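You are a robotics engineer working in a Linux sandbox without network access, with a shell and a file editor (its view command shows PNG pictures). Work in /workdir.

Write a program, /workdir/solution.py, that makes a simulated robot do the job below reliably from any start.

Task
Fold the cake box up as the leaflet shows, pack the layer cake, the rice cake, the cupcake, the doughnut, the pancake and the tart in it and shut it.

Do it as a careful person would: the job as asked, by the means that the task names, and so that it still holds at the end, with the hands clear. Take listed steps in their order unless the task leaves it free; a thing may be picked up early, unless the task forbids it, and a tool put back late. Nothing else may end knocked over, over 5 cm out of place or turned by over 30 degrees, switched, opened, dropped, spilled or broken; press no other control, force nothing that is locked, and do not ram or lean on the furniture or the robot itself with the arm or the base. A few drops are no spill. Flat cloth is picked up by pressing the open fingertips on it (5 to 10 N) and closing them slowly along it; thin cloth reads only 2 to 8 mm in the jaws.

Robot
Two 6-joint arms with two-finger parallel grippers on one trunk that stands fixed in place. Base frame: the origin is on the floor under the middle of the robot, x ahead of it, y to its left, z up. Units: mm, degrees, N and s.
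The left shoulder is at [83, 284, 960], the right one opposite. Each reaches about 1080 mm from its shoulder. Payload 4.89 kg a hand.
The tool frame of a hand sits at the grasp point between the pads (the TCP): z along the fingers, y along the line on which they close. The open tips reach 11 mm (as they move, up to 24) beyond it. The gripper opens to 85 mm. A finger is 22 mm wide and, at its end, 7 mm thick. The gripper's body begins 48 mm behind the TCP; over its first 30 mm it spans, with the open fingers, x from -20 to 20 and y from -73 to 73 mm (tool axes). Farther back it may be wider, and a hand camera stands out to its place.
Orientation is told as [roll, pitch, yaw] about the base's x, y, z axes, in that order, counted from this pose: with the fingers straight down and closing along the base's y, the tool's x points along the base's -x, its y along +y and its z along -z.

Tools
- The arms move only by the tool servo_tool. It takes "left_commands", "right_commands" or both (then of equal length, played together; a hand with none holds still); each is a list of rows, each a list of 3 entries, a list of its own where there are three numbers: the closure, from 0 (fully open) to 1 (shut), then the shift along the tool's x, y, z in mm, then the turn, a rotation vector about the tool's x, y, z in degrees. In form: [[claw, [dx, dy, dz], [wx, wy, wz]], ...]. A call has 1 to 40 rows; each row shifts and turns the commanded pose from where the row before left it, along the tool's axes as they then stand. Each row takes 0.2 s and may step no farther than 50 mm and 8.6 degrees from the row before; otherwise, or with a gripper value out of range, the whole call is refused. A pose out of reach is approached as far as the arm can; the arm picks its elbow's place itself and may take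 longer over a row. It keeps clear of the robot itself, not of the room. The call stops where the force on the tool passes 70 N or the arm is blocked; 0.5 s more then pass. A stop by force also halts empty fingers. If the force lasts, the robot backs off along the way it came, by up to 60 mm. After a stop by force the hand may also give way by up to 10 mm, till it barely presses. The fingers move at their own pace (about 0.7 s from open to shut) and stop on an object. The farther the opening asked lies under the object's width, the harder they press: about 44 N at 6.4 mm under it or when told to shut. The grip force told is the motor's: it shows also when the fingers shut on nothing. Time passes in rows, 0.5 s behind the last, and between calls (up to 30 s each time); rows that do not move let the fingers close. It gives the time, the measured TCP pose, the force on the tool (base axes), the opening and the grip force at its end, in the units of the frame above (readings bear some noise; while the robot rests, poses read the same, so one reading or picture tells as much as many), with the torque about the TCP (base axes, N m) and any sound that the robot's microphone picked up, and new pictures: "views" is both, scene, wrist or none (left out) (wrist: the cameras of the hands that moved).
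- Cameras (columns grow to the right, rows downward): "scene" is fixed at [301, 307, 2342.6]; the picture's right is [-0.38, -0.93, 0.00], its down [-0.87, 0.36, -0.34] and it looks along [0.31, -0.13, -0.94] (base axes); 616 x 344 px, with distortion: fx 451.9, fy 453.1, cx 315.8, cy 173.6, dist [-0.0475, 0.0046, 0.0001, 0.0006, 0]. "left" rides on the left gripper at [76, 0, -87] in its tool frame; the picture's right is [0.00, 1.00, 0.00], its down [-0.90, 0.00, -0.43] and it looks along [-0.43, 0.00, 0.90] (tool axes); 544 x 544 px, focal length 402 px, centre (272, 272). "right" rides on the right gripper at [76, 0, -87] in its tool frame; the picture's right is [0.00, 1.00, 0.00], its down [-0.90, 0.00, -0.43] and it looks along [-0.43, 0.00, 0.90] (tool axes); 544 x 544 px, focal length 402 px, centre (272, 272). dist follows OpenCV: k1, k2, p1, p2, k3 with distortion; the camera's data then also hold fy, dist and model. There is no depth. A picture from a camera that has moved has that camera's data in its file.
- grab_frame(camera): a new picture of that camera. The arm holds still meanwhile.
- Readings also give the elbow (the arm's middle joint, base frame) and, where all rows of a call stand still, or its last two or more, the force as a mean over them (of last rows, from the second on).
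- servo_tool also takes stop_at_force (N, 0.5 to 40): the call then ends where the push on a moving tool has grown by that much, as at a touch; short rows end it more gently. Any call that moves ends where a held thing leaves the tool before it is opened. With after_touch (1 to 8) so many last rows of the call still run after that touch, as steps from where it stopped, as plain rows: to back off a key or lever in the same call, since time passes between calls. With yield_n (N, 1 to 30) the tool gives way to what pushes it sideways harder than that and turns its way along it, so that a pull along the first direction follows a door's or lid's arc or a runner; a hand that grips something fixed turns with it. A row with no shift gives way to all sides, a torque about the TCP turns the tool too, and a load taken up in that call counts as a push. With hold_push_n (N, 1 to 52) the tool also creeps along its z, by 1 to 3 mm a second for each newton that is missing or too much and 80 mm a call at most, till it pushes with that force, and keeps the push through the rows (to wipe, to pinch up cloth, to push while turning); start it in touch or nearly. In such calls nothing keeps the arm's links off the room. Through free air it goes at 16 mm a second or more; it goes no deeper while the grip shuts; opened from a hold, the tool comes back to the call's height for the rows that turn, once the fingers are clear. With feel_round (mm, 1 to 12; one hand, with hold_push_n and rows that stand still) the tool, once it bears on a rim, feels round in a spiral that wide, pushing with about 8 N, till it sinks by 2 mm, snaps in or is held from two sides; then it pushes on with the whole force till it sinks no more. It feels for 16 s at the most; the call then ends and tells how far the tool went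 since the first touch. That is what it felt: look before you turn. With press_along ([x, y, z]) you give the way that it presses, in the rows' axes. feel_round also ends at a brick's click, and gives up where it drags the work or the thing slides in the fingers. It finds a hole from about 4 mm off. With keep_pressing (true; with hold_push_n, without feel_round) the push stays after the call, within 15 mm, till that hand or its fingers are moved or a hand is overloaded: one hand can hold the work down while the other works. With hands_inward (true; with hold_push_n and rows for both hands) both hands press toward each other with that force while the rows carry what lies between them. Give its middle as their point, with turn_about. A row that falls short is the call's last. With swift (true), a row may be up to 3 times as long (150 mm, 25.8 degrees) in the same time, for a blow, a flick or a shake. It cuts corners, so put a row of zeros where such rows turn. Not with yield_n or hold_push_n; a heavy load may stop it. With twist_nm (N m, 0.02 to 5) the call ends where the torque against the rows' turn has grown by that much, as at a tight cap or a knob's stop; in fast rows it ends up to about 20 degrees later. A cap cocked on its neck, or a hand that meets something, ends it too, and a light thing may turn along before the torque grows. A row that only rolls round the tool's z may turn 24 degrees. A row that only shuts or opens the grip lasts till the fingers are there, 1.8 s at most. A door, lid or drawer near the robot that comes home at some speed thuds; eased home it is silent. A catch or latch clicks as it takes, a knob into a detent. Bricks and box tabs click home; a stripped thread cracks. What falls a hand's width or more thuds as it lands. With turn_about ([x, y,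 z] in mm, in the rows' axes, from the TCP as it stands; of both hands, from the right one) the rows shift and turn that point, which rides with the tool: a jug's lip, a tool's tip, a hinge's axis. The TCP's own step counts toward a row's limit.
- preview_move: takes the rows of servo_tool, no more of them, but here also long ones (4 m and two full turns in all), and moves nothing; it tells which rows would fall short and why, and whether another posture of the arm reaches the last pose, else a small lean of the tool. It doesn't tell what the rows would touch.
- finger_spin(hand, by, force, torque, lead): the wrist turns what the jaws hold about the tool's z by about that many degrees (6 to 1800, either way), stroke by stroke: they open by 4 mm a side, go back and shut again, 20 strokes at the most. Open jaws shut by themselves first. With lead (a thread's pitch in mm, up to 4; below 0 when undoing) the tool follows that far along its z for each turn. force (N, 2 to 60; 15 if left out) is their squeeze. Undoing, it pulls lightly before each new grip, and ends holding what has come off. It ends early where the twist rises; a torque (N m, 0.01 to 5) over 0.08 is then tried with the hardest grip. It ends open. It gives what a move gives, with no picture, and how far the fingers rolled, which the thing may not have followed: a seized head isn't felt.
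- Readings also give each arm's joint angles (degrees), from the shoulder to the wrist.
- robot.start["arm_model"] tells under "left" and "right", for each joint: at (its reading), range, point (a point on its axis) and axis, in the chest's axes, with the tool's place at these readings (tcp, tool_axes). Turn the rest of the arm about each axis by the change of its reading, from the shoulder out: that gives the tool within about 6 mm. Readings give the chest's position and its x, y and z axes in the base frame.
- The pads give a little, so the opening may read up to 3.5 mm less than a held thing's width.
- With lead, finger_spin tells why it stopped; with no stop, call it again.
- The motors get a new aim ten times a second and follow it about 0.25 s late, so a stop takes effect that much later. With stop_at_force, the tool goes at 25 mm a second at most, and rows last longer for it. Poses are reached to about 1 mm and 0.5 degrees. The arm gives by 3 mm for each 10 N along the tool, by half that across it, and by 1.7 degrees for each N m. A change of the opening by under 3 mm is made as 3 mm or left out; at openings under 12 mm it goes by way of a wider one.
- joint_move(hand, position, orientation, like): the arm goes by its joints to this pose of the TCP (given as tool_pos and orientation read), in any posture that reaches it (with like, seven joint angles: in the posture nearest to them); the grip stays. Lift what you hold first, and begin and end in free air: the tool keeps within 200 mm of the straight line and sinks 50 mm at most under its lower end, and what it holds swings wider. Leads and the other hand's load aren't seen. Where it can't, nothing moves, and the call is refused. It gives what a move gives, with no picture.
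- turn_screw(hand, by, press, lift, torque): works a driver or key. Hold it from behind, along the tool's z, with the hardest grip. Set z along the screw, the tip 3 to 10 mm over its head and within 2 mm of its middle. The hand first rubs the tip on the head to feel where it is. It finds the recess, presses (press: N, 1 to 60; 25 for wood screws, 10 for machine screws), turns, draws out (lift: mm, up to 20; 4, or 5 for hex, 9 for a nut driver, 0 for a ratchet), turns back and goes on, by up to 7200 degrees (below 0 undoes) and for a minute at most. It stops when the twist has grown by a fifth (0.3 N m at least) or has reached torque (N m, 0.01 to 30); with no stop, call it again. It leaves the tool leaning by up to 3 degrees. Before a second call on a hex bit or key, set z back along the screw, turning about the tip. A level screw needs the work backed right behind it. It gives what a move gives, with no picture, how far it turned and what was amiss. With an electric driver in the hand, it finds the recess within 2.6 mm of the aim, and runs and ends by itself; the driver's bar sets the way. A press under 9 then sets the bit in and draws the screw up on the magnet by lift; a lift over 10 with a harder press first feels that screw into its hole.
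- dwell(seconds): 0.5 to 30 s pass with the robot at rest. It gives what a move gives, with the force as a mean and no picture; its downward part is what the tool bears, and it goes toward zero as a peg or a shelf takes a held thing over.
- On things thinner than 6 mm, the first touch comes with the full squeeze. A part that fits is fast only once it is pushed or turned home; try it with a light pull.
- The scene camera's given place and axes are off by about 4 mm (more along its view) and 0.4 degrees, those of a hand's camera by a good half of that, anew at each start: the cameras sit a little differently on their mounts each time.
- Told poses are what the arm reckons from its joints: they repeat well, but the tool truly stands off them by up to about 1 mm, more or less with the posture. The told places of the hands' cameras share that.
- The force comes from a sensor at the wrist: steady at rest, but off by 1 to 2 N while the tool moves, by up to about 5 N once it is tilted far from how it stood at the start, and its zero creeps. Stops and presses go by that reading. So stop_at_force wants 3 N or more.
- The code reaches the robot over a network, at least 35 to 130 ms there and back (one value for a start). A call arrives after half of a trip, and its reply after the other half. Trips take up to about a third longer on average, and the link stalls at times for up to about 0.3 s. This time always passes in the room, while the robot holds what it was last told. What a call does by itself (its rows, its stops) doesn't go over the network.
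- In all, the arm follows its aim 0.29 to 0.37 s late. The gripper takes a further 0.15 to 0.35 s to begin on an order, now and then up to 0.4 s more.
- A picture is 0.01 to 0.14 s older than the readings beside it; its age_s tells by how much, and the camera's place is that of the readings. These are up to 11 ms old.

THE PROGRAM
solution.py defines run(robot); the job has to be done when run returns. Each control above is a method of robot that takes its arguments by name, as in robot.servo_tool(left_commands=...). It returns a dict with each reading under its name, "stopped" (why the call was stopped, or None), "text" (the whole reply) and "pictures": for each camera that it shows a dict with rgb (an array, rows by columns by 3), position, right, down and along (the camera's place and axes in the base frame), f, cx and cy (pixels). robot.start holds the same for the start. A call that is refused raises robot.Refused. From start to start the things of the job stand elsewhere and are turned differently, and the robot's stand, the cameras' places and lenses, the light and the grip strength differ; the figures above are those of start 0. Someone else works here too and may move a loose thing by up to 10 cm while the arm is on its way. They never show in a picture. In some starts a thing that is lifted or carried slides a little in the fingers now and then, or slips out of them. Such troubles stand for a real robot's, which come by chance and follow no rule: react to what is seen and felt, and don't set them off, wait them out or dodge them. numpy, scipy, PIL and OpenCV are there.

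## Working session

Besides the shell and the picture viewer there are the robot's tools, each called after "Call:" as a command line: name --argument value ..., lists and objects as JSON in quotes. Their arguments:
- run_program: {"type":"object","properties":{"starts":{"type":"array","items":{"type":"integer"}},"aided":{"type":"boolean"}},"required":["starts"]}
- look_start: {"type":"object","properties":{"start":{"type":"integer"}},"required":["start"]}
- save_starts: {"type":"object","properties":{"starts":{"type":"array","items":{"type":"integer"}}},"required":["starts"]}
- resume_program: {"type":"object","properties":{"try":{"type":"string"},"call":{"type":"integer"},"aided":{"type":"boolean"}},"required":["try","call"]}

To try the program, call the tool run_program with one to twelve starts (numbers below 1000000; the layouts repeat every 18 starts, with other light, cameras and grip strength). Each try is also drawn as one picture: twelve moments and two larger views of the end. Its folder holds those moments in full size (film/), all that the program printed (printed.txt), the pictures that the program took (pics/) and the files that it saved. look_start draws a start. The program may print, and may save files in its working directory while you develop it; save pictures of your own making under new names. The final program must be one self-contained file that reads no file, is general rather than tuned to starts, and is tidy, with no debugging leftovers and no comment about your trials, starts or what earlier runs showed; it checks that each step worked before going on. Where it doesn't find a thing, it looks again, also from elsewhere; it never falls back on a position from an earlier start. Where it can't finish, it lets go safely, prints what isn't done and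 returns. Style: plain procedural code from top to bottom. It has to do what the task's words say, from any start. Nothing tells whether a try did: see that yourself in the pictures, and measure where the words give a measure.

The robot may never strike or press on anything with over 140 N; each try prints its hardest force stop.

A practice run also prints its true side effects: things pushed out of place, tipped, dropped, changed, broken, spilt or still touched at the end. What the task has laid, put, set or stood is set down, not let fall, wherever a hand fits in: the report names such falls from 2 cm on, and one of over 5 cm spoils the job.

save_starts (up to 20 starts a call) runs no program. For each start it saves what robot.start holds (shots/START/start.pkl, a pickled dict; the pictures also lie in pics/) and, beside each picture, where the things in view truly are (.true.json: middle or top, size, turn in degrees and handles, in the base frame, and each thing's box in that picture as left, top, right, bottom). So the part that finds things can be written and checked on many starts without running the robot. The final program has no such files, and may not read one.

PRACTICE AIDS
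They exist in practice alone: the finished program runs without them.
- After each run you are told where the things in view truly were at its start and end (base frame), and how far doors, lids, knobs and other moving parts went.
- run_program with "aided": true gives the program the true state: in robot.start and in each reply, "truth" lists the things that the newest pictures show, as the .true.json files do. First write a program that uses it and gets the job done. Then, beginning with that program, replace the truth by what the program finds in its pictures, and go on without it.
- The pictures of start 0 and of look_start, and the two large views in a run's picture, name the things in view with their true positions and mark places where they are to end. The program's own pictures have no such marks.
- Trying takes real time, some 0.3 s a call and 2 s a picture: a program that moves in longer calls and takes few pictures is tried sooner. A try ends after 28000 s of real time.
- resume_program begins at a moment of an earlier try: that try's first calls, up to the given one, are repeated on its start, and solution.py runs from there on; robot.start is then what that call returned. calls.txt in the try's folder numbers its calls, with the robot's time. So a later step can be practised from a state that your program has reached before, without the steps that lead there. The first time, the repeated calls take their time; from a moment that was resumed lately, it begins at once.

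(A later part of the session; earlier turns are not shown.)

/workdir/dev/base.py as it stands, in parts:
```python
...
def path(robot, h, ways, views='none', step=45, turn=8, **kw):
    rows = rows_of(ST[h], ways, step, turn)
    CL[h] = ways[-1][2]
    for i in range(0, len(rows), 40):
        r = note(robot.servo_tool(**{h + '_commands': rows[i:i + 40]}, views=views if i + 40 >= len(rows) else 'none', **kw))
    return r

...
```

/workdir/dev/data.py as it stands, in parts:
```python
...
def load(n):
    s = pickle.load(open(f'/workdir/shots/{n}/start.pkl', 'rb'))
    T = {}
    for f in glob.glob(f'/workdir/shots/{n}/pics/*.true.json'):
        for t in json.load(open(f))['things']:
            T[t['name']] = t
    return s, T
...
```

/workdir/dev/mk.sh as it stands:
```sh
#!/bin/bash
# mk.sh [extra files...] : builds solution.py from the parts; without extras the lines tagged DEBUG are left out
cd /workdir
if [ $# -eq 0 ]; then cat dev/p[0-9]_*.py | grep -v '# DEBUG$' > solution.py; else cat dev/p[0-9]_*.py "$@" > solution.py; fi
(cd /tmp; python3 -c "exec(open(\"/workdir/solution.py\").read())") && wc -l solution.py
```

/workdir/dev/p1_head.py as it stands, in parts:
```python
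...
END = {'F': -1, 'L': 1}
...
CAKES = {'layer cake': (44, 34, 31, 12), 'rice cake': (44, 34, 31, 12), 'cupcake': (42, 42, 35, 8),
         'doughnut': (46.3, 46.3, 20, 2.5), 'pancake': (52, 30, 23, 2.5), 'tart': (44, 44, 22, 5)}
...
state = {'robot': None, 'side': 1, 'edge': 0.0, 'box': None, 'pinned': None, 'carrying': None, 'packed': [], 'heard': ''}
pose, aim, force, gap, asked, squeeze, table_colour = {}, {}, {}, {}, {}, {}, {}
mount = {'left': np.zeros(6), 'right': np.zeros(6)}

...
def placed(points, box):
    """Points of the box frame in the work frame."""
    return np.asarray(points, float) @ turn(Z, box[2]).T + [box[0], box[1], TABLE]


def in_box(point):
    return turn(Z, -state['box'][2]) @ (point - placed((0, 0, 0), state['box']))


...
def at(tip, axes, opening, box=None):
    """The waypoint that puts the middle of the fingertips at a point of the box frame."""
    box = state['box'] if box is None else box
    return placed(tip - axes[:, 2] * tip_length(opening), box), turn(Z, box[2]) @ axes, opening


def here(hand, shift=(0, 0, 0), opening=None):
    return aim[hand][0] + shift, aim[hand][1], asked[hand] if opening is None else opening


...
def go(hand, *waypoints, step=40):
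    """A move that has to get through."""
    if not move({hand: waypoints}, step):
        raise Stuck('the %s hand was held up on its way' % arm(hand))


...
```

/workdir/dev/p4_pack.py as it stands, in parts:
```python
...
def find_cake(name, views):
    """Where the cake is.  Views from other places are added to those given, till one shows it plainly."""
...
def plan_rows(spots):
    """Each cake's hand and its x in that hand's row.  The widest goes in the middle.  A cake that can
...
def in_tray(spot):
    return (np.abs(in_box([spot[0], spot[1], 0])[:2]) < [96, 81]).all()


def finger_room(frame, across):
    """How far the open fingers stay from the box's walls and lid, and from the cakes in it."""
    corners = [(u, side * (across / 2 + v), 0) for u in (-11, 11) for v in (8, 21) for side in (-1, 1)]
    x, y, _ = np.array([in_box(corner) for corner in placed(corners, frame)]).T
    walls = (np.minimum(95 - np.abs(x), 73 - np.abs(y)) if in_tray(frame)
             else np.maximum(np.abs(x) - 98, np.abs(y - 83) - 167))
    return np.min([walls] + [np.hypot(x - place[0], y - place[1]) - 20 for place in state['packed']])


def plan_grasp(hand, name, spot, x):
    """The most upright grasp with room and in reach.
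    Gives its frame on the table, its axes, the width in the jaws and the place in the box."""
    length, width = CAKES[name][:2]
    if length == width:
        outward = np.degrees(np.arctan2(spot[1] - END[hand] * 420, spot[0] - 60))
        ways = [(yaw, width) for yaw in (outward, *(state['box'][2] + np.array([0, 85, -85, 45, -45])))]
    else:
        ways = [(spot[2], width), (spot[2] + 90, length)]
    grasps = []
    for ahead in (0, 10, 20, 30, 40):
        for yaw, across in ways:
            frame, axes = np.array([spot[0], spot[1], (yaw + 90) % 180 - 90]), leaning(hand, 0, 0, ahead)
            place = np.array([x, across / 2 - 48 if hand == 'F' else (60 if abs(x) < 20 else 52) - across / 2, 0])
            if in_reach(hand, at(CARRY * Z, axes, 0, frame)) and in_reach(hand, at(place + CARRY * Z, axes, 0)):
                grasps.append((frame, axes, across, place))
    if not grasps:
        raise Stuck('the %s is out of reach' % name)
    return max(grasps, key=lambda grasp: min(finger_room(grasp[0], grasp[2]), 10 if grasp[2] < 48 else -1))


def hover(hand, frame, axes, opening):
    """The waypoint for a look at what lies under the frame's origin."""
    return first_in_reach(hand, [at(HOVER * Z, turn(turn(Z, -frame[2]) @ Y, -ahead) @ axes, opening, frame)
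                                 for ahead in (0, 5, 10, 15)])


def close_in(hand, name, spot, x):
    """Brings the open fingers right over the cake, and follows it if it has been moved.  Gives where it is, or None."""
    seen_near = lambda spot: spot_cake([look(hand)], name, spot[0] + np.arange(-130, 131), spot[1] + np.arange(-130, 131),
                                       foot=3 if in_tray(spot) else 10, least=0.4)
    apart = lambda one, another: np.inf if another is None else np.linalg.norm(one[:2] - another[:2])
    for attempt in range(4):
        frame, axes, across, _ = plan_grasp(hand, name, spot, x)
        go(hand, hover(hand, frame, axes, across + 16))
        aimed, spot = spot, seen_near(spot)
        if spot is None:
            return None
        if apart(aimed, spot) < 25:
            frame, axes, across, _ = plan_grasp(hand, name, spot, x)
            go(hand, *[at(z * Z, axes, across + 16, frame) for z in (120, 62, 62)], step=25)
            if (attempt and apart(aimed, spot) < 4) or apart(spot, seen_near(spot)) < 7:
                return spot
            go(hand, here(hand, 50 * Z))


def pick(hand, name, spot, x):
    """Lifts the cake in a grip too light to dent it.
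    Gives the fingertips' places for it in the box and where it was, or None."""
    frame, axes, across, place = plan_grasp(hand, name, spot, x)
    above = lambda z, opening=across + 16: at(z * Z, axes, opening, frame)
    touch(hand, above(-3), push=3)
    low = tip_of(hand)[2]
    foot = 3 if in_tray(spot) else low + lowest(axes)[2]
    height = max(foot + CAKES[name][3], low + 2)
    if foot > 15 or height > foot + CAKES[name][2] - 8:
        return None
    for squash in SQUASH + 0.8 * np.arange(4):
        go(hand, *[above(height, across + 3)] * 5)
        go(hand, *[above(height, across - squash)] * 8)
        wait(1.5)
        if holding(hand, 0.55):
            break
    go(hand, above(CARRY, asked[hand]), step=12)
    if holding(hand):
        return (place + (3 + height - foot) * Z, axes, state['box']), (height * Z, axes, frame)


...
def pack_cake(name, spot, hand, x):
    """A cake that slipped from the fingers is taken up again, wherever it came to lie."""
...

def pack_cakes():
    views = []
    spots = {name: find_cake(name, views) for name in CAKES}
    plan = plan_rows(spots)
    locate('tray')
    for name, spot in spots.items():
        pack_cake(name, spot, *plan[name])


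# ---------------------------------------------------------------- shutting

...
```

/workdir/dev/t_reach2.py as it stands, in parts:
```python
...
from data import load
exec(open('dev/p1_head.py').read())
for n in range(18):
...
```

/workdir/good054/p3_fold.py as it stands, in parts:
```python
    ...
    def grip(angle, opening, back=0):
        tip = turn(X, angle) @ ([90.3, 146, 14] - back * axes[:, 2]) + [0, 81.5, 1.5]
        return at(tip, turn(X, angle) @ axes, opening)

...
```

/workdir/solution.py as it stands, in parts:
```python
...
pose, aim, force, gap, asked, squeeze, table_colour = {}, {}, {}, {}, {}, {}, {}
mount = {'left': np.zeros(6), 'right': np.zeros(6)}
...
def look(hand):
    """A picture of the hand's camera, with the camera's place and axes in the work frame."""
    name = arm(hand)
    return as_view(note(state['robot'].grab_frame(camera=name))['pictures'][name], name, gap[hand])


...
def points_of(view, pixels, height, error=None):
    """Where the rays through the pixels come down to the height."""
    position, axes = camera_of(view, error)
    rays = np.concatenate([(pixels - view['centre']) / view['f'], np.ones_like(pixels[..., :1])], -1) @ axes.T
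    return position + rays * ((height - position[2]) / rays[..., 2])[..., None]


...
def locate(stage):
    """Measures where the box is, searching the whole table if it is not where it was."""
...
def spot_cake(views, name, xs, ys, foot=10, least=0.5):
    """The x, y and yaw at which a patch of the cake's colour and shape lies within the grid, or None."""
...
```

```bash
cd /workdir && cat dev/exp_grip5.py; ls runs/069_start0; cut -c1-200 runs/069_start0/printed.txt | head -20; for f in runs/069_start0/*.txt; do wc -l $f; done
```

```text
def resumed(robot):
    state['robot'] = robot
    take_stock(robot.start)
    state['box'] = np.zeros(3)
    for y in (380, 520):
        survey(y, 660)
    out = open('grip.txt', 'w')
    rng = np.random.default_rng(int(abs(robot.start['left_tool_pos'][0]) * 10) + 7)
    def raw(hand, openings):
        r = note(robot.servo_tool(**{arm(hand) + '_commands': [[float(1 - o / 85.3), [0, 0, 0], [0, 0, 0]] for o in openings]}, views='none'))
        asked[hand] = openings[-1]
        return bool(r['stopped'])
    def mean_sq(hand, n):
        v = []
        for i in range(n):
            wait(0.5); v.append(squeeze[hand])
        return np.mean(v)
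    first = rng.choice([0, 1])
    for k, name in enumerate(('layer cake', 'rice cake', 'pancake')):
        t = TR[name]; c = np.array(t['centre'], float); hand = 'L' if c[1] > 0 else 'F'
        long = int(rng.random() < 0.6); squash = 2.0
        across = CAKES[name][1 - long]
        frame = np.array([c[0], c[1], (t['yaw'] + 90 * long + 90) % 180 - 90]); axes = leaning(hand, 0, 0, 0)
        above = lambda z, opening=across + 16, y=0, yaw=0: at(np.array([0, y, z]), turn(Z, yaw) @ axes, opening, frame)
        if not in_reach(hand, above(85)):
            axes = leaning(hand, 0, 0, 12)
            if not in_reach(hand, above(85)): continue
        move({hand: [above(140)] * 2}); look(hand)
        t = TR[name]; c = np.array(t['centre'], float)
        frame = np.array([c[0], c[1], (t['yaw'] + 90 * long + 90) % 180 - 90])
        h = 10 + CAKES[name][3] + (2 if axes[0, 2] else 0)
        move({hand: [above(60), above(h)]}, step=15)
        misses, y, yaw, stops = 0, 0, 0, 0
        for n in range(110):
            y = 1.2 if y <= 0 else -0.6; yaw = rng.uniform(-1.5, 1.5)
            move({hand: [here(hand, opening=across + 11.5), above(h, across + 11.5, y, yaw)]})
            stop = raw(hand, [across + 3] * 2 + [across - squash] * 5)
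            stops += stop
            g, s = gap[hand] - across, squeeze[hand]
            m = mean_sq(hand, 3) if s < 0.35 else s
            print(name[:5].strip(), long, n, int(stop), '%.1f %.1f %.2f' % (g, s, m), file=out, flush=True)
            misses = misses + 1 if m < 0.17 else 0
            if misses == 3: break
        depth = []
        for deeper in ((2.6, 3.2, 3.8, 4.4) if misses == 3 else (1.2,)):
            raw(hand, [across + 4] * 3 + [across - deeper] * 5)
            depth.append('%.1f:%.2f' % (across - gap[hand], mean_sq(hand, 5)))
            if float(depth[-1][-4:]) > 0.35: break
        print('END', name[:5].strip(), 'long' if long else 'wide', n + 1, 'DENT' if misses == 3 else '-', stops, *depth, file=out, flush=True)
        print(name[:5].strip(), 'long' if long else 'wide', n + 1, 'DENT' if misses == 3 else '-', stops, *depth)
        raw(hand, [across + 14] * 2)
        take_stock(robot.dwell(seconds=0.5))
        move({hand: [above(60, across + 14), above(170)]}, step=20)
calls.txt
film
film.png
grip.txt
log.txt
pics
printed.txt
solution.py
trace.txt
views.pkl
layer wide 15 DENT 1 2.7:0.22 2.7:0.08 3.8:0.78
rice long 18 DENT 1 2.2:0.42
panca long 99 DENT 9 2.7:0.06 2.7:0.06 4.1:0.04 4.1:0.06
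390 runs/069_start0/calls.txt
135 runs/069_start0/grip.txt
383 runs/069_start0/log.txt
3 runs/069_start0/printed.txt
0 runs/069_start0/trace.txt
```

```bash
cd /workdir && python3 - <<'EOF'
import glob, numpy as np, collections
D=collections.defaultdict(list)
for f in sorted(glob.glob('runs/069_start*/grip.txt')):
    for l in open(f):
        w=l.split()
        if w[0]=='END':
            print(f.split('/')[1][4:], l.strip()); continue
        D[w[0],int(w[1])].append([float(x) for x in w[2:]])
for k,v in sorted(D.items()):
    v=np.array(v); e=v[v[:,0]<12]
    print(k,len(v),'stops %.2f'%v[:,1].mean(),'| first 12: gap %.2f sq %.2f +- %.2f stops %.2f'%(e[:,2].mean(),e[:,3].mean(),e[:,3].std(),e[:,1].mean()))
EOF
```

```text
start0 END layer wide 15 DENT 1 2.7:0.22 2.7:0.08 3.8:0.78
start0 END rice long 18 DENT 1 2.2:0.42
start0 END panca long 99 DENT 9 2.7:0.06 2.7:0.06 4.1:0.04 4.1:0.06
start1 END layer long 110 DENT 22 2.2:0.02 3.3:0.04 4.4:0.04 4.4:0.08
start1 END rice long 110 - 5 1.2:0.56
start1 END panca long 110 - 22 0.5:1.08
start11 END layer long 97 DENT 13 2.4:0.04 3.5:0.08 3.5:0.08 4.4:0.06
start11 END rice long 42 DENT 1 2.0:1.12
start11 END panca wide 27 DENT 1 2.1:0.06 2.7:0.76
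start12 END layer long 110 - 3 1.1:0.94
start12 END rice long 17 DENT 1 1.9:1.02
start12 END panca long 5 DENT 0 2.9:0.04 2.9:0.28 3.6:0.28 4.7:0.14
start14 END layer wide 8 DENT 1 2.3:1.12
start14 END rice wide 110 - 1 1.4:0.06
start14 END panca long 110 - 16 2.7:1.04
start17 END layer long 105 DENT 40 2.4:0.08 3.5:0.12 3.5:0.08 4.5:0.02
start17 END rice wide 110 - 4 1.1:0.40
start17 END panca wide 10 DENT 1 2.4:0.64
start2 END layer wide 9 DENT 1 2.0:1.10
start2 END rice long 110 - 37 -8.4:0.88
start2 END panca wide 4 DENT 1 1.9:0.80
start4 END layer long 110 - 25 0.4:1.00
start4 END rice long 110 - 23 2.8:0.88
start4 END panca wide 110 - 1 1.7:0.24
start5 END layer wide 52 DENT 1 2.5:0.06 3.2:0.56
start5 END rice long 3 DENT 0 2.8:0.04 2.8:0.12 3.5:0.04 4.9:0.06
start5 END panca long 110 - 9 0.7:1.26
start6 END layer long 110 - 53 1.3:0.78
start6 END rice long 101 DENT 47 2.4:0.06 3.1:0.02 3.1:0.12 4.5:0.04
start6 END panca wide 48 DENT 2 2.4:0.62
start7 END layer long 96 DENT 31 3.3:0.08 3.3:0.04 4.1:0.06 4.1:0.06
start7 END rice wide 14 DENT 1 2.5:0.70
start7 END panca long 92 DENT 23 3.0:0.08 3.0:0.08 4.1:0.08 4.9:0.08
start9 END layer long 110 - 46 0.2:0.34
start9 END rice long 110 - 41 1.7:0.08
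start9 END panca long 89 DENT 35 2.7:0.04 3.7:0.10 3.7:0.08 4.4:0.06
('layer', 0) 84 stops 0.05 | first 12: gap -2.19 sq 1.06 +- 0.68 stops 0.05
('layer', 1) 848 stops 0.27 | first 12: gap -1.65 sq 0.95 +- 0.63 stops 0.24
('panca', 0) 199 stops 0.03 | first 12: gap -1.90 sq 0.80 +- 0.74 stops 0.08
('panca', 1) 615 stops 0.19 | first 12: gap -1.98 sq 1.07 +- 0.57 stops 0.16
('rice', 0) 234 stops 0.03 | first 12: gap -1.41 sq 0.73 +- 0.45 stops 0.14
('rice', 1) 621 stops 0.25 | first 12: gap -1.64 sq 0.88 +- 0.54 stops 0.23
```

```bash
cd /workdir && python3 - <<'EOF'
p='dev/p1_head.py'; s=open(p).read()
s=s.replace("""pose, aim, force, gap, asked, squeeze, table_colour = {}, {}, {}, {}, {}, {}, {}
""","""pose, aim, force, gap, asked, squeeze, table_colour, waiting = {}, {}, {}, {}, {}, {}, {}, {}
""")
open(p,'w').write(s)
p='dev/p4_pack.py'; s=open(p).read()
old=s[s.index('def finger_room'):s.index('def plan_grasp')]
new='''def finger_room(frame, across):
    """How far the open fingers stay from the box's walls and lid, and from the other cakes."""
    corners = placed([(u, side * (across / 2 + v), 0) for u in (-11, 0, 11) for v in (8, 21) for side in (-1, 1)], frame)
    x, y, _ = np.array([in_box(corner) for corner in corners]).T
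    walls = (np.minimum(95 - np.abs(x), 73 - np.abs(y)) if in_tray(frame)
             else np.maximum(np.abs(x) - 98, np.abs(y - 83) - 167))
    cakes = [placed(place, state['box']) for place in state['packed']] + list(waiting.values())
    return np.min([walls] + [np.linalg.norm(corners[:, :2] - cake[:2], axis=1) - 22 for cake in cakes])


'''
s=s.replace(old,new)
s=s.replace("""    length, width = CAKES[name][:2]
    if length == width:
        outward""","""    length, width, _, grip = CAKES[name]
    if length == width:
        outward""")
s=s.replace("""    grasps = []
    for ahead in (0, 10, 20, 30, 40):""","""    grasps, bound = [], {'F': 52 if grip > 10 else 48, 'L': 60 if abs(x) < 20 else 52}[hand]
    for ahead in (0, 10, 20, 30, 40):""")
s=s.replace("""place = np.array([x, across / 2 - 48 if hand == 'F' else (60 if abs(x) < 20 else 52) - across / 2, 0])""",
"""place = np.array([x, END[hand] * (bound - across / 2), 0])""")
old=s[s.index('def close_in'):s.index('def pick')]
new='''def apart(one, another):
    return np.inf if another is None else np.linalg.norm(one[:2] - another[:2])


def spot_near(view, name, spot, least=0.4):
    return spot_cake([view], name, spot[0] + np.arange(-130, 131), spot[1] + np.arange(-130, 131),
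                     foot=3 if in_tray(spot) else 10, least=least)


def note_neighbours(view, spot):
    """Keeps up with the waiting cakes about a spot, as far as the view shows them plainly."""
    for name in waiting:
        seen = spot_near(view, name, spot, 0.65) if apart(spot, waiting[name]) < 200 else None
        if seen is not None:
            waiting[name] = seen


def close_in(hand, name, spot, x):
    """Brings the open fingers right over the cake, and follows it if it has been moved.  Gives where it is, or None."""
    for attempt in range(4):
        frame, axes, across, _ = plan_grasp(hand, name, spot, x)
        go(hand, hover(hand, frame, axes, across + 16))
        view = look(hand)
        aimed, spot = spot, spot_near(view, name, spot)
        if spot is None:
            return None
        note_neighbours(view, spot)
        if apart(aimed, spot) < 25:
            frame, axes, across, _ = plan_grasp(hand, name, spot, x)
            go(hand, *[at(z * Z, axes, across + 16, frame) for z in (120, 62, 62)], step=25)
            if (attempt and apart(aimed, spot) < 4) or apart(spot, spot_near(look(hand), name, spot)) < 7:
                return spot
            go(hand, here(hand, 50 * Z))


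'''
s=s.replace(old,new)
old=s[s.index('def pack_cakes'):s.index('# ---------------------------------------------------------------- shutting')]
new='''def pack_cakes():
    views = []
    waiting.update({name: find_cake(name, views) for name in CAKES})
    plan = plan_rows(waiting)
    locate('tray')
    for name in CAKES:
        pack_cake(name, waiting.pop(name), *plan[name])


'''
s=s.replace(old,new)
open(p,'w').write(s)
EOF
dev/mk.sh && diff good065/solution.py solution.py; cat dev/data.py
```

```text
1154 solution.py
44c44
< pose, aim, force, gap, asked, squeeze, table_colour = {}, {}, {}, {}, {}, {}, {}
---
> pose, aim, force, gap, asked, squeeze, table_colour, waiting = {}, {}, {}, {}, {}, {}, {}, {}
889,891c889,891
<     """How far the open fingers stay from the box's walls and lid, and from the cakes in it."""
<     corners = [(u, side * (across / 2 + v), 0) for u in (-11, 11) for v in (8, 21) for side in (-1, 1)]
<     x, y, _ = np.array([in_box(corner) for corner in placed(corners, frame)]).T
---
>     """How far the open fingers stay from the box's walls and lid, and from the other cakes."""
>     corners = placed([(u, side * (across / 2 + v), 0) for u in (-11, 0, 11) for v in (8, 21) for side in (-1, 1)], frame)
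>     x, y, _ = np.array([in_box(corner) for corner in corners]).T
894c894,895
<     return np.min([walls] + [np.hypot(x - place[0], y - place[1]) - 20 for place in state['packed']])
---
>     cakes = [placed(place, state['box']) for place in state['packed']] + list(waiting.values())
>     return np.min([walls] + [np.linalg.norm(corners[:, :2] - cake[:2], axis=1) - 22 for cake in cakes])
900c901
<     length, width = CAKES[name][:2]
---
>     length, width, _, grip = CAKES[name]
906c907
<     grasps = []
---
>     grasps, bound = [], {'F': 52 if grip > 10 else 48, 'L': 60 if abs(x) < 20 else 52}[hand]
910c911
<             place = np.array([x, across / 2 - 48 if hand == 'F' else (60 if abs(x) < 20 else 52) - across / 2, 0])
---
>             place = np.array([x, END[hand] * (bound - across / 2), 0])
923a925,941
> def apart(one, another):
>     return np.inf if another is None else np.linalg.norm(one[:2] - another[:2])
> 
> 
> def spot_near(view, name, spot, least=0.4):
>     return spot_cake([view], name, spot[0] + np.arange(-130, 131), spot[1] + np.arange(-130, 131),
>                      foot=3 if in_tray(spot) else 10, least=least)
> 
> 
> def note_neighbours(view, spot):
>     """Keeps up with the waiting cakes about a spot, as far as the view shows them plainly."""
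>     for name in waiting:
>         seen = spot_near(view, name, spot, 0.65) if apart(spot, waiting[name]) < 200 else None
>         if seen is not None:
>             waiting[name] = seen
> 
> 
926,928d943
<     seen_near = lambda spot: spot_cake([look(hand)], name, spot[0] + np.arange(-130, 131), spot[1] + np.arange(-130, 131),
<                                        foot=3 if in_tray(spot) else 10, least=0.4)
<     apart = lambda one, another: np.inf if another is None else np.linalg.norm(one[:2] - another[:2])
932c947,948
<         aimed, spot = spot, seen_near(spot)
---
>         view = look(hand)
>         aimed, spot = spot, spot_near(view, name, spot)
934a951
>         note_neighbours(view, spot)
938c955
<             if (attempt and apart(aimed, spot) < 4) or apart(spot, seen_near(spot)) < 7:
---
>             if (attempt and apart(aimed, spot) < 4) or apart(spot, spot_near(look(hand), name, spot)) < 7:
1020,1021c1037,1038
<     spots = {name: find_cake(name, views) for name in CAKES}
<     plan = plan_rows(spots)
---
>     waiting.update({name: find_cake(name, views) for name in CAKES})
>     plan = plan_rows(waiting)
1023,1024c1040,1041
<     for name, spot in spots.items():
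<         pack_cake(name, spot, *plan[name])
---
>     for name in CAKES:
>         pack_cake(name, waiting.pop(name), *plan[name])
import pickle, json, glob, numpy as np, cv2
def load(n):
    s = pickle.load(open(f'/workdir/shots/{n}/start.pkl', 'rb'))
    T = {}
    for f in glob.glob(f'/workdir/shots/{n}/pics/*.true.json'):
        for t in json.load(open(f))['things']:
            T[t['name']] = t
    return s, T
def project(p, pts):
    d = pts - p['position']
    z = d @ p['along']
    return np.stack([p['cx'] + p['f'] * (d @ p['right']) / z, p['cy'] + p['f'] * (d @ p['down']) / z], -1)
def runpic(path):
    p = json.load(open(path[:-4] + '.json'))
    p = {k: np.array(v) if isinstance(v, list) else v for k, v in p.items()}
    p['rgb'] = cv2.imread(path)[..., ::-1].copy()
    return p
```

```bash
cd /workdir && cat > dev/t_nb.py <<'EOF'
import sys, glob, pickle, time
from multiprocessing import Pool
exec(open('solution.py').read())
def one(d):
    out=[]
    for v in pickle.load(open(d+'/views.pkl','rb')):
        if 'close_in' not in v['by'] or v['position'][2] < 960: continue
        state.update(side=v['side'], box=v['box'], packed=[]); mount.update(v['mount']); table_colour.update(v['table'])
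        rows, columns = np.indices(v['rgb'].shape[:2])
        view=dict(v, rgb=cv2.GaussianBlur(v['rgb'].astype(np.float32),(0,0),0.7), clear=(~((rows>316)&(np.abs(columns-272)>1.5*v['gap']-15))).astype(np.float32))
        T={n: np.array([*(np.array(v['truth'][n]['centre'][:2])*[1,v['side']]), v['side']*v['truth'][n]['yaw']]) for n in CAKES if n in v['truth']}
        T={n:t for n,t in T.items() if not in_tray(t)}
        if not T: continue
        mid=points_of(view,np.array([272.,290.]),770.)
        name=min(T,key=lambda n: apart(T[n],mid))
        for n,t in T.items():
            if n!=name and apart(T[name],t)<200:
                t0=time.time(); s=spot_near(view,n,T[name],0.65)
                out.append((d[5:],name[:4],n[:4],round(apart(T[name],t)),round(float(min(apart(t,s),999)),1),time.time()-t0))
    return out
with Pool(6) as p: R=sum(p.map(one,sorted(glob.glob('runs/06[23]_start*'))),[])
import collections
for k in sorted({r[1:3] for r in R}):
    e=np.array([r[4] for r in R if r[1:3]==k]); print(k,len(e),'unseen',(e==999).sum(),'max err',e[e<999].max() if (e<999).any() else None, 'time %.2f'%np.mean([r[5] for r in R if r[1:3]==k]))
print([r[:5] for r in R if 6<r[4]<999])
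EOF
python3 dev/t_nb.py
cat > dev/t_plan.py <<'EOF'
import sys; sys.path.insert(0,'dev')
from data import load
exec(open('solution.py').read())
for n in range(18):
    s,T=load(n); side=1 if abs(T['cake box']['yaw'])<90 else -1
    state.update(side=side, box=np.array([{2:756,10:756,8:808}.get(n,707),-60,0.]), packed=[])
    waiting.update({k: np.array([T[k]['centre'][0], side*T[k]['centre'][1], side*T[k]['yaw']%180]) for k in CAKES})
    plan=plan_rows(waiting); out=[]
    for k in CAKES:
        spot=waiting.pop(k); f,a,ac,pl=plan_grasp(plan[k][0],k,spot,plan[k][1])
        o='%s %.0f r%.0f a%.0f'%(k[:3],ac,finger_room(f,ac),np.degrees(np.arcsin(a[0,2])))
        if 'cake'==k[-4:] and k[-5]==' ':
            nb=waiting['cupcake' if k[0]=='l' else 'doughnut']; m=spot+(nb-spot)*[.39,.39,0]
            f,a,ac,pl=plan_grasp(plan[k][0],k,m,plan[k][1]); o+=' (moved %.0f r%.0f)'%(ac,finger_room(f,ac))
        out.append(o)
    print(n,' | '.join(out))
EOF
python3 dev/t_plan.py
```

```text
('cupc', 'panc') 22 unseen 1 max err 3.2 time 1.07
('doug', 'tart') 20 unseen 2 max err 3.6 time 0.11
('laye', 'cupc') 23 unseen 0 max err 4.1 time 0.13
('laye', 'panc') 23 unseen 23 max err None time 1.09
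('panc', 'cupc') 5 unseen 0 max err 1.4 time 0.13
('rice', 'doug') 25 unseen 0 max err 3.0 time 0.13
('rice', 'tart') 25 unseen 25 max err None time 0.13
('tart', 'doug') 6 unseen 0 max err 2.0 time 0.10
[]
0 lay 34 r24 a0 (moved 44 r23) | ric 34 r24 a0 (moved 44 r24) | cup 42 r31 a0 | dou 46 r48 a0 | pan 30 r264 a0 | tar 44 r84 a0
1 lay 34 r24 a0 (moved 44 r23) | ric 34 r24 a0 (moved 44 r23) | cup 42 r35 a0 | dou 46 r59 a0 | pan 30 r342 a0 | tar 44 r145 a10
2 lay 34 r24 a0 (moved 44 r24) | ric 34 r24 a0 (moved 44 r24) | cup 42 r33 a0 | dou 46 r23 a0 | pan 30 r371 a0 | tar 44 r44 a0
3 lay 34 r24 a0 (moved 44 r23) | ric 34 r25 a10 (moved 44 r24) | cup 42 r31 a0 | dou 46 r24 a0 | pan 30 r138 a0 | tar 44 r197 a0
4 lay 34 r24 a0 (moved 44 r23) | ric 34 r24 a0 (moved 44 r23) | cup 42 r23 a0 | dou 46 r19 a0 | pan 30 r250 a0 | tar 44 r114 a0
5 lay 34 r24 a0 (moved 44 r23) | ric 34 r24 a0 (moved 44 r23) | cup 42 r48 a0 | dou 46 r56 a0 | pan 30 r148 a0 | tar 44 r268 a10
6 lay 34 r24 a0 (moved 44 r24) | ric 34 r25 a0 (moved 44 r24) | cup 42 r56 a0 | dou 46 r18 a0 | pan 30 r241 a0 | tar 44 r302 a0
7 lay 34 r24 a0 (moved 44 r23) | ric 34 r25 a0 (moved 44 r24) | cup 42 r22 a0 | dou 46 r21 a0 | pan 30 r311 a0 | tar 44 r294 a0
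8 lay 34 r24 a0 (moved 44 r24) | ric 34 r24 a0 (moved 44 r23) | cup 42 r21 a0 | dou 46 r19 a0 | pan 30 r163 a0 | tar 44 r98 a10
9 lay 34 r25 a0 (moved 44 r24) | ric 34 r25 a0 (moved 44 r24) | cup 42 r44 a0 | dou 46 r27 a0 | pan 30 r230 a0 | tar 44 r254 a0
10 lay 34 r23 a0 (moved 44 r23) | ric 34 r24 a0 (moved 44 r23) | cup 42 r35 a0 | dou 46 r50 a0 | pan 30 r335 a0 | tar 44 r105 a0
11 lay 34 r24 a0 (moved 44 r24) | ric 34 r24 a0 (moved 44 r23) | cup 42 r42 a0 | dou 46 r18 a0 | pan 30 r102 a0 | tar 44 r213 a0
12 lay 34 r24 a0 (moved 44 r23) | ric 34 r24 a0 (moved 44 r23) | cup 42 r55 a0 | dou 46 r49 a0 | pan 30 r167 a0 | tar 44 r339 a0
13 lay 34 r24 a0 (moved 44 r24) | ric 44 r52 a30 (moved 44 r23) | cup 42 r24 a0 | dou 46 r41 a10 | pan 30 r114 a0 | tar 44 r362 a0
14 lay 34 r24 a0 (moved 44 r23) | ric 34 r24 a0 (moved 44 r23) | cup 42 r31 a0 | dou 46 r22 a0 | pan 30 r367 a0 | tar 44 r83 a0
15 lay 34 r25 a0 (moved 44 r24) | ric 34 r25 a0 (moved 44 r24) | cup 42 r56 a0 | dou 46 r24 a0 | pan 30 r276 a0 | tar 44 r100 a0
16 lay 34 r24 a0 (moved 44 r23) | ric 34 r24 a0 (moved 44 r23) | cup 42 r21 a0 | dou 46 r19 a0 | pan 30 r346 a0 | tar 44 r131 a0
17 lay 34 r24 a0 (moved 44 r23) | ric 34 r24 a0 (moved 44 r23) | cup 42 r40 a0 | dou 46 r19 a0 | pan 30 r276 a0 | tar 44 r303 a0
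```

```bash
cd /workdir; dev/mk.sh
```

```text
1154 solution.py
```

Call:
run_program --starts '[105,107,113,124,125,126,127,128,129,130,131,132]'

```text
start 105: the program ran to its end; ended at 866 s after 405 calls; force stops 1, the hardest at 70 N; side effects: none; picture: runs/071_start105/film.png
truly, at the start (base frame, mm): cake box middle [772.0, 45.0, 741.0], turned -161.0 degrees; layer cake middle [873.0, 461.0, 765.0], turned 106.0 degrees; cake box inside top [773.0, 44.0, 743.0], turned -161.0 degrees; rice cake middle [837.0, -469.0, 765.0], turned 47.0 degrees; cupcake middle [788.0, 451.0, 767.0], turned 94.0 degrees; doughnut middle [785.0, -401.0, 760.0], turned 35.0 degrees; pancake middle [703.0, 442.0, 761.0], turned 109.0 degrees; tart middle [733.0, -334.0, 761.0], turned 50.0 degrees; cake box inner wall middle [720.0, 197.0, 741.0], turned to 0.0 degrees (shut 90.0, open 0.0); cake box right lid wing middle [736.0, -189.0, 741.0], turned to 0.0 degrees (shut 90.0, open 0.0); leaf board middle [785.0, -401.0, 745.0], turned 40.0 degrees; cake box wall top middle [729.0, 171.0, 741.0], turned to -0.0 degrees (shut 90.0, open 0.0); cake box right front ear middle [623.0, 108.0, 741.0], turned to -0.0 degrees (shut 90.0, open 0.0); cake box front wall middle [738.0, 145.0, 741.0], turned to -0.0 degrees (shut 90.0, open 0.0); cake box lid flap middle [870.0, -241.0, 741.0], turned to 0.0 degrees (shut 90.0, open 0.0); cake box lid middle [839.0, -150.0, 741.0], turned to 0.0 degrees (shut 90.0, open 0.0)
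truly, at the end (base frame, mm): cake box middle [706.0, 94.0, 741.0], turned -180.0 degrees; cake box inside top [706.0, 92.0, 743.0], turned -180.0 degrees; leaf board middle [788.0, 451.0, 745.0], turned 99.0 degrees; leaf board middle [779.0, -405.0, 745.0], turned 43.0 degrees; cake box wall top middle [706.0, 173.0, 789.0], turned to 94.6 degrees (shut 90.0, open 0.0); cake box front wall middle [706.0, 176.0, 766.0], turned to 89.4 degrees (shut 90.0, open 0.0); cake box back wall middle [706.0, 11.0, 766.0], turned to 87.5 degrees (shut 90.0, open 0.0); cake box inner wall middle [706.0, 169.0, 765.0], turned to 84.5 degrees (shut 90.0, open 0.0); cake box right front ear middle [639.0, 172.0, 766.0], turned to 89.6 degrees (shut 90.0, open 0.0); cake box lid flap middle [706.0, 164.0, 763.0], turned to 84.7 degrees (shut 90.0, open 0.0); cake box right back ear middle [637.0, 16.0, 765.0], turned to 89.4 degrees (shut 90.0, open 0.0); cake box lid middle [706.0, 87.0, 786.0], turned to 94.9 degrees (shut 90.0, open 0.0); cake box right lid wing middle [617.0, 89.0, 768.0], turned to 97.2 degrees (shut 90.0, open 0.0); cake box right side middle [610.0, 94.0, 766.0], turned to 90.0 degrees (shut 90.0, open 0.0); cake box left lid wing middle [797.0, 89.0, 768.0], turned to 95.3 degrees (shut 90.0, open 0.0); cake box left side middle [803.0, 94.0, 766.0], turned to 89.8 degrees (shut 90.0, open 0.0)
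truly, parts that move: cake box inner wall turns from 90 (shut) to 0 (open) degrees: 0 at the start, 0 to 109 on the way, 84.5 at the end; cake box right lid wing turns from 90 (shut) to 0 (open) degrees: 0 at the start, 0 to 166.1 on the way, 97.2 at the end; cake box wall top turns from 90 (shut) to 0 (open) degrees: -0 at the start, -0 to 98.3 on the way, 94.6 at the end; cake box right front ear turns from 90 (shut) to 0 (open) degrees: -0 at the start, -35.4 to 158.2 on the way, 89.6 at the end; cake box front wall turns from 90 (shut) to 0 (open) degrees: -0 at the start, -0 to 90.5 on the way, 89.4 at the end; cake box lid flap turns from 90 (shut) to 0 (open) degrees: 0 at the start, 0 to 104.2 on the way, 84.7 at the end; cake box lid turns from 90 (shut) to 0 (open) degrees: 0 at the start, -1.2 to 94.9 on the way, 94.9 at the end; cake box right back ear turns from 90 (shut) to 0 (open) degrees: 0 at the start, -35.3 to 159.3 on the way, 89.4 at the end
The box is folded, packed and shut.

start 107: the program ran to its end; ended at 844 s after 389 calls; force stops 0; side effects: none; picture: runs/071_start107/film.png
truly, at the start (base frame, mm): cake box middle [831.0, 92.0, 741.0], turned 176.0 degrees; layer cake middle [880.0, 560.0, 765.0], turned 138.0 degrees; cake box inside top [831.0, 90.0, 743.0], turned 176.0 degrees; rice cake middle [865.0, -367.0, 765.0], turned -167.0 degrees; cupcake middle [813.0, 508.0, 767.0], turned 126.0 degrees; doughnut middle [869.0, -452.0, 760.0], turned -179.0 degrees; pancake middle [746.0, 455.0, 761.0], turned 141.0 degrees; tart middle [874.0, -537.0, 761.0], turned -164.0 degrees; cake box right lid wing middle [705.0, -108.0, 741.0], turned to 0.0 degrees (shut 90.0, open 0.0); cake box right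 front ear middle [719.0, 208.0, 741.0], turned to -0.0 degrees (shut 90.0, open 0.0); cake box lid flap middle [808.0, -209.0, 741.0], turned to 0.0 degrees (shut 90.0, open 0.0); cake box lid middle [815.0, -114.0, 741.0], turned to 0.0 degrees (shut 90.0, open 0.0); cake box right back ear middle [703.0, -4.0, 741.0], turned to 0.0 degrees (shut 90.0, open 0.0); cake box right side middle [711.0, 101.0, 741.0], turned to 0.0 degrees (shut 90.0, open 0.0); cake box inner wall middle [843.0, 251.0, 741.0], turned to 0.0 degrees (shut 90.0, open 0.0); cake box wall top middle [841.0, 225.0, 741.0], turned to -0.0 degrees (shut 90.0, open 0.0)
truly, at the end (base frame, mm): cake box middle [707.0, 80.0, 741.0], turned -180.0 degrees; cake box inside top [707.0, 79.0, 743.0], turned -180.0 degrees; leaf board middle [813.0, 508.0, 745.0], turned 131.0 degrees; cake box wall top middle [707.0, 159.0, 789.0], turned to 94.8 degrees (shut 90.0, open 0.0); cake box front wall middle [707.0, 162.0, 766.0], turned to 89.4 degrees (shut 90.0, open 0.0); cake box back wall middle [708.0, -2.0, 766.0], turned to 87.6 degrees (shut 90.0, open 0.0); cake box inner wall middle [707.0, 155.0, 765.0], turned to 84.4 degrees (shut 90.0, open 0.0); cake box right front ear middle [639.0, 158.0, 766.0], turned to 89.6 degrees (shut 90.0, open 0.0); cake box lid flap middle [707.0, 150.0, 765.0], turned to 85.4 degrees (shut 90.0, open 0.0); cake box right back ear middle [638.0, 2.0, 765.0], turned to 91.1 degrees (shut 90.0, open 0.0); leaf board middle [869.0, -452.0, 745.0], turned -174.0 degrees; cake box lid middle [707.0, 73.0, 787.0], turned to 94.3 degrees (shut 90.0, open 0.0); cake box right lid wing middle [617.0, 75.0, 768.0], turned to 95.5 degrees (shut 90.0, open 0.0);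 cake box right side middle [611.0, 80.0, 766.0], turned to 90.0 degrees (shut 90.0, open 0.0); cake box left lid wing middle [797.0, 76.0, 768.0], turned to 96.0 degrees (shut 90.0, open 0.0); cake box left side middle [804.0, 81.0, 766.0], turned to 89.8 degrees (shut 90.0, open 0.0)
truly, parts that move: cake box right lid wing turns from 90 (shut) to 0 (open) degrees: 0 at the start, -0.2 to 162.8 on the way, 95.5 at the end; cake box right front ear turns from 90 (shut) to 0 (open) degrees: -0 at the start, -27.9 to 158.4 on the way, 89.6 at the end; cake box lid flap turns from 90 (shut) to 0 (open) degrees: 0 at the start, 0 to 101.8 on the way, 85.4 at the end; cake box lid turns from 90 (shut) to 0 (open) degrees: 0 at the start, -1.2 to 94.3 on the way, 94.3 at the end; cake box right back ear turns from 90 (shut) to 0 (open) degrees: 0 at the start, -27.9 to 159.2 on the way, 91.1 at the end; cake box right side turns from 90 (shut) to 0 (open) degrees: 0 at the start, 0 to 146.6 on the way, 90 at the end; cake box inner wall turns from 90 (shut) to 0 (open) degrees: 0 at the start, 0 to 108.7 on the way, 84.4 at the end; cake box wall top turns from 90 (shut) to 0 (open) degrees: -0 at the start, -0 to 97.9 on the way, 94.8 at the end
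The box is folded, packed and shut.

start 113: the program ran to its end; ended at 904 s after 429 calls; force stops 0; side effects: none; picture: runs/071_start113/film.png
truly, at the start (base frame, mm): cake box middle [788.0, -121.0, 741.0], turned 10.0 degrees; layer cake middle [885.0, 280.0, 765.0], turned 73.0 degrees; cake box inside top [788.0, -119.0, 743.0], turned 10.0 degrees; rice cake middle [805.0, -437.0, 765.0], turned -86.0 degrees; cupcake middle [809.0, 318.0, 767.0], turned 61.0 degrees; doughnut middle [890.0, -446.0, 760.0], turned -98.0 degrees; pancake middle [733.0, 357.0, 761.0], turned 76.0 degrees; tart middle [975.0, -455.0, 761.0], turned -83.0 degrees; cake box left lid wing middle [644.0, 66.0, 741.0], turned to 0.0 degrees (shut 90.0, open 0.0); cake box left front ear middle [688.0, -247.0, 741.0], turned to -0.0 degrees (shut 90.0, open 0.0); cake box lid flap middle [737.0, 177.0, 741.0], turned to 0.0 degrees (shut 90.0, open 0.0); cake box left back ear middle [651.0, -38.0, 741.0], turned to 0.0 degrees (shut 90.0, open 0.0); cake box lid middle [753.0, 82.0, 741.0], turned to 0.0 degrees (shut 90.0, open 0.0); cake box left side middle [669.0, -142.0, 741.0], turned to 0.0 degrees (shut 90.0, open 0.0); cake box back wall middle [770.0, -17.0, 741.0], turned to -0.0 degrees (shut 90.0, open 0.0); cake box inner wall middle [815.0, -279.0, 741.0], turned to 0.0 degrees (shut 90.0, open 0.0)
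truly, at the end (base frame, mm): cake box middle [707.0, -76.0, 741.0], turned 0.0 degrees; layer cake middle [652.0, -40.0, 758.0], turned -1.0 degrees; cake box inside top [707.0, -74.0, 743.0], turned 0.0 degrees; rice cake middle [652.0, -112.0, 758.0], turned -1.0 degrees; cupcake middle [702.0, -37.0, 760.0], turned 68.0 degrees; doughnut middle [708.0, -101.0, 753.0], turned -98.0 degrees; pancake middle [754.0, -39.0, 754.0], turned 0.0 degrees; tart middle [759.0, -103.0, 754.0], turned -80.0 degrees; leaf board middle [809.0, 318.0, 745.0], turned 66.0 degrees; cake box wall top middle [706.0, -154.0, 789.0], turned to 90.9 degrees (shut 90.0, open 0.0); leaf board middle [890.0, -446.0, 745.0], turned -93.0 degrees; cake box front wall middle [706.0, -158.0, 766.0], turned to 89.4 degrees (shut 90.0, open 0.0); cake box back wall middle [707.0, 7.0, 766.0], turned to 87.7 degrees (shut 90.0, open 0.0); cake box inner wall middle [706.0, -151.0, 766.0], turned to 88.2 degrees (shut 90.0, open 0.0); cake box left back ear middle [638.0, 2.0, 766.0], turned to 90.6 degrees (shut 90.0, open 0.0); cake box lid flap middle [706.0, -146.0, 764.0], turned to 85.2 degrees (shut 90.0, open 0.0)
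truly, parts that move: cake box left lid wing turns from 90 (shut) to 0 (open) degrees: 0 at the start, 0 to 162.5 on the way, 95.2 at the end; cake box left front ear turns from 90 (shut) to 0 (open) degrees: -0 at the start, -36.8 to 158.8 on the way, 89.6 at the end; cake box lid flap turns from 90 (shut) to 0 (open) degrees: 0 at the start, 0 to 103 on the way, 85.2 at the end; cake box left back ear turns from 90 (shut) to 0 (open) degrees: 0 at the start, -36.7 to 161.2 on the way, 90.6 at the end; cake box lid turns from 90 (shut) to 0 (open) degrees: 0 at the start, -1.1 to 94.5 on the way, 94.5 at the end; cake box left side turns from 90 (shut) to 0 (open) degrees: 0 at the start, 0 to 148.7 on the way, 89.6 at the end; cake box back wall turns from 90 (shut) to 0 (open) degrees: -0 at the start, -0 to 90.7 on the way, 87.7 at the end; cake box inner wall turns from 90 (shut) to 0 (open) degrees: 0 at the start, 0 to 109 on the way, 88.2 at the end
The box is folded, packed and shut.

start 124: the program ran to its end; ended at 864 s after 397 calls; force stops 0; side effects: none; picture: runs/071_start124/film.png
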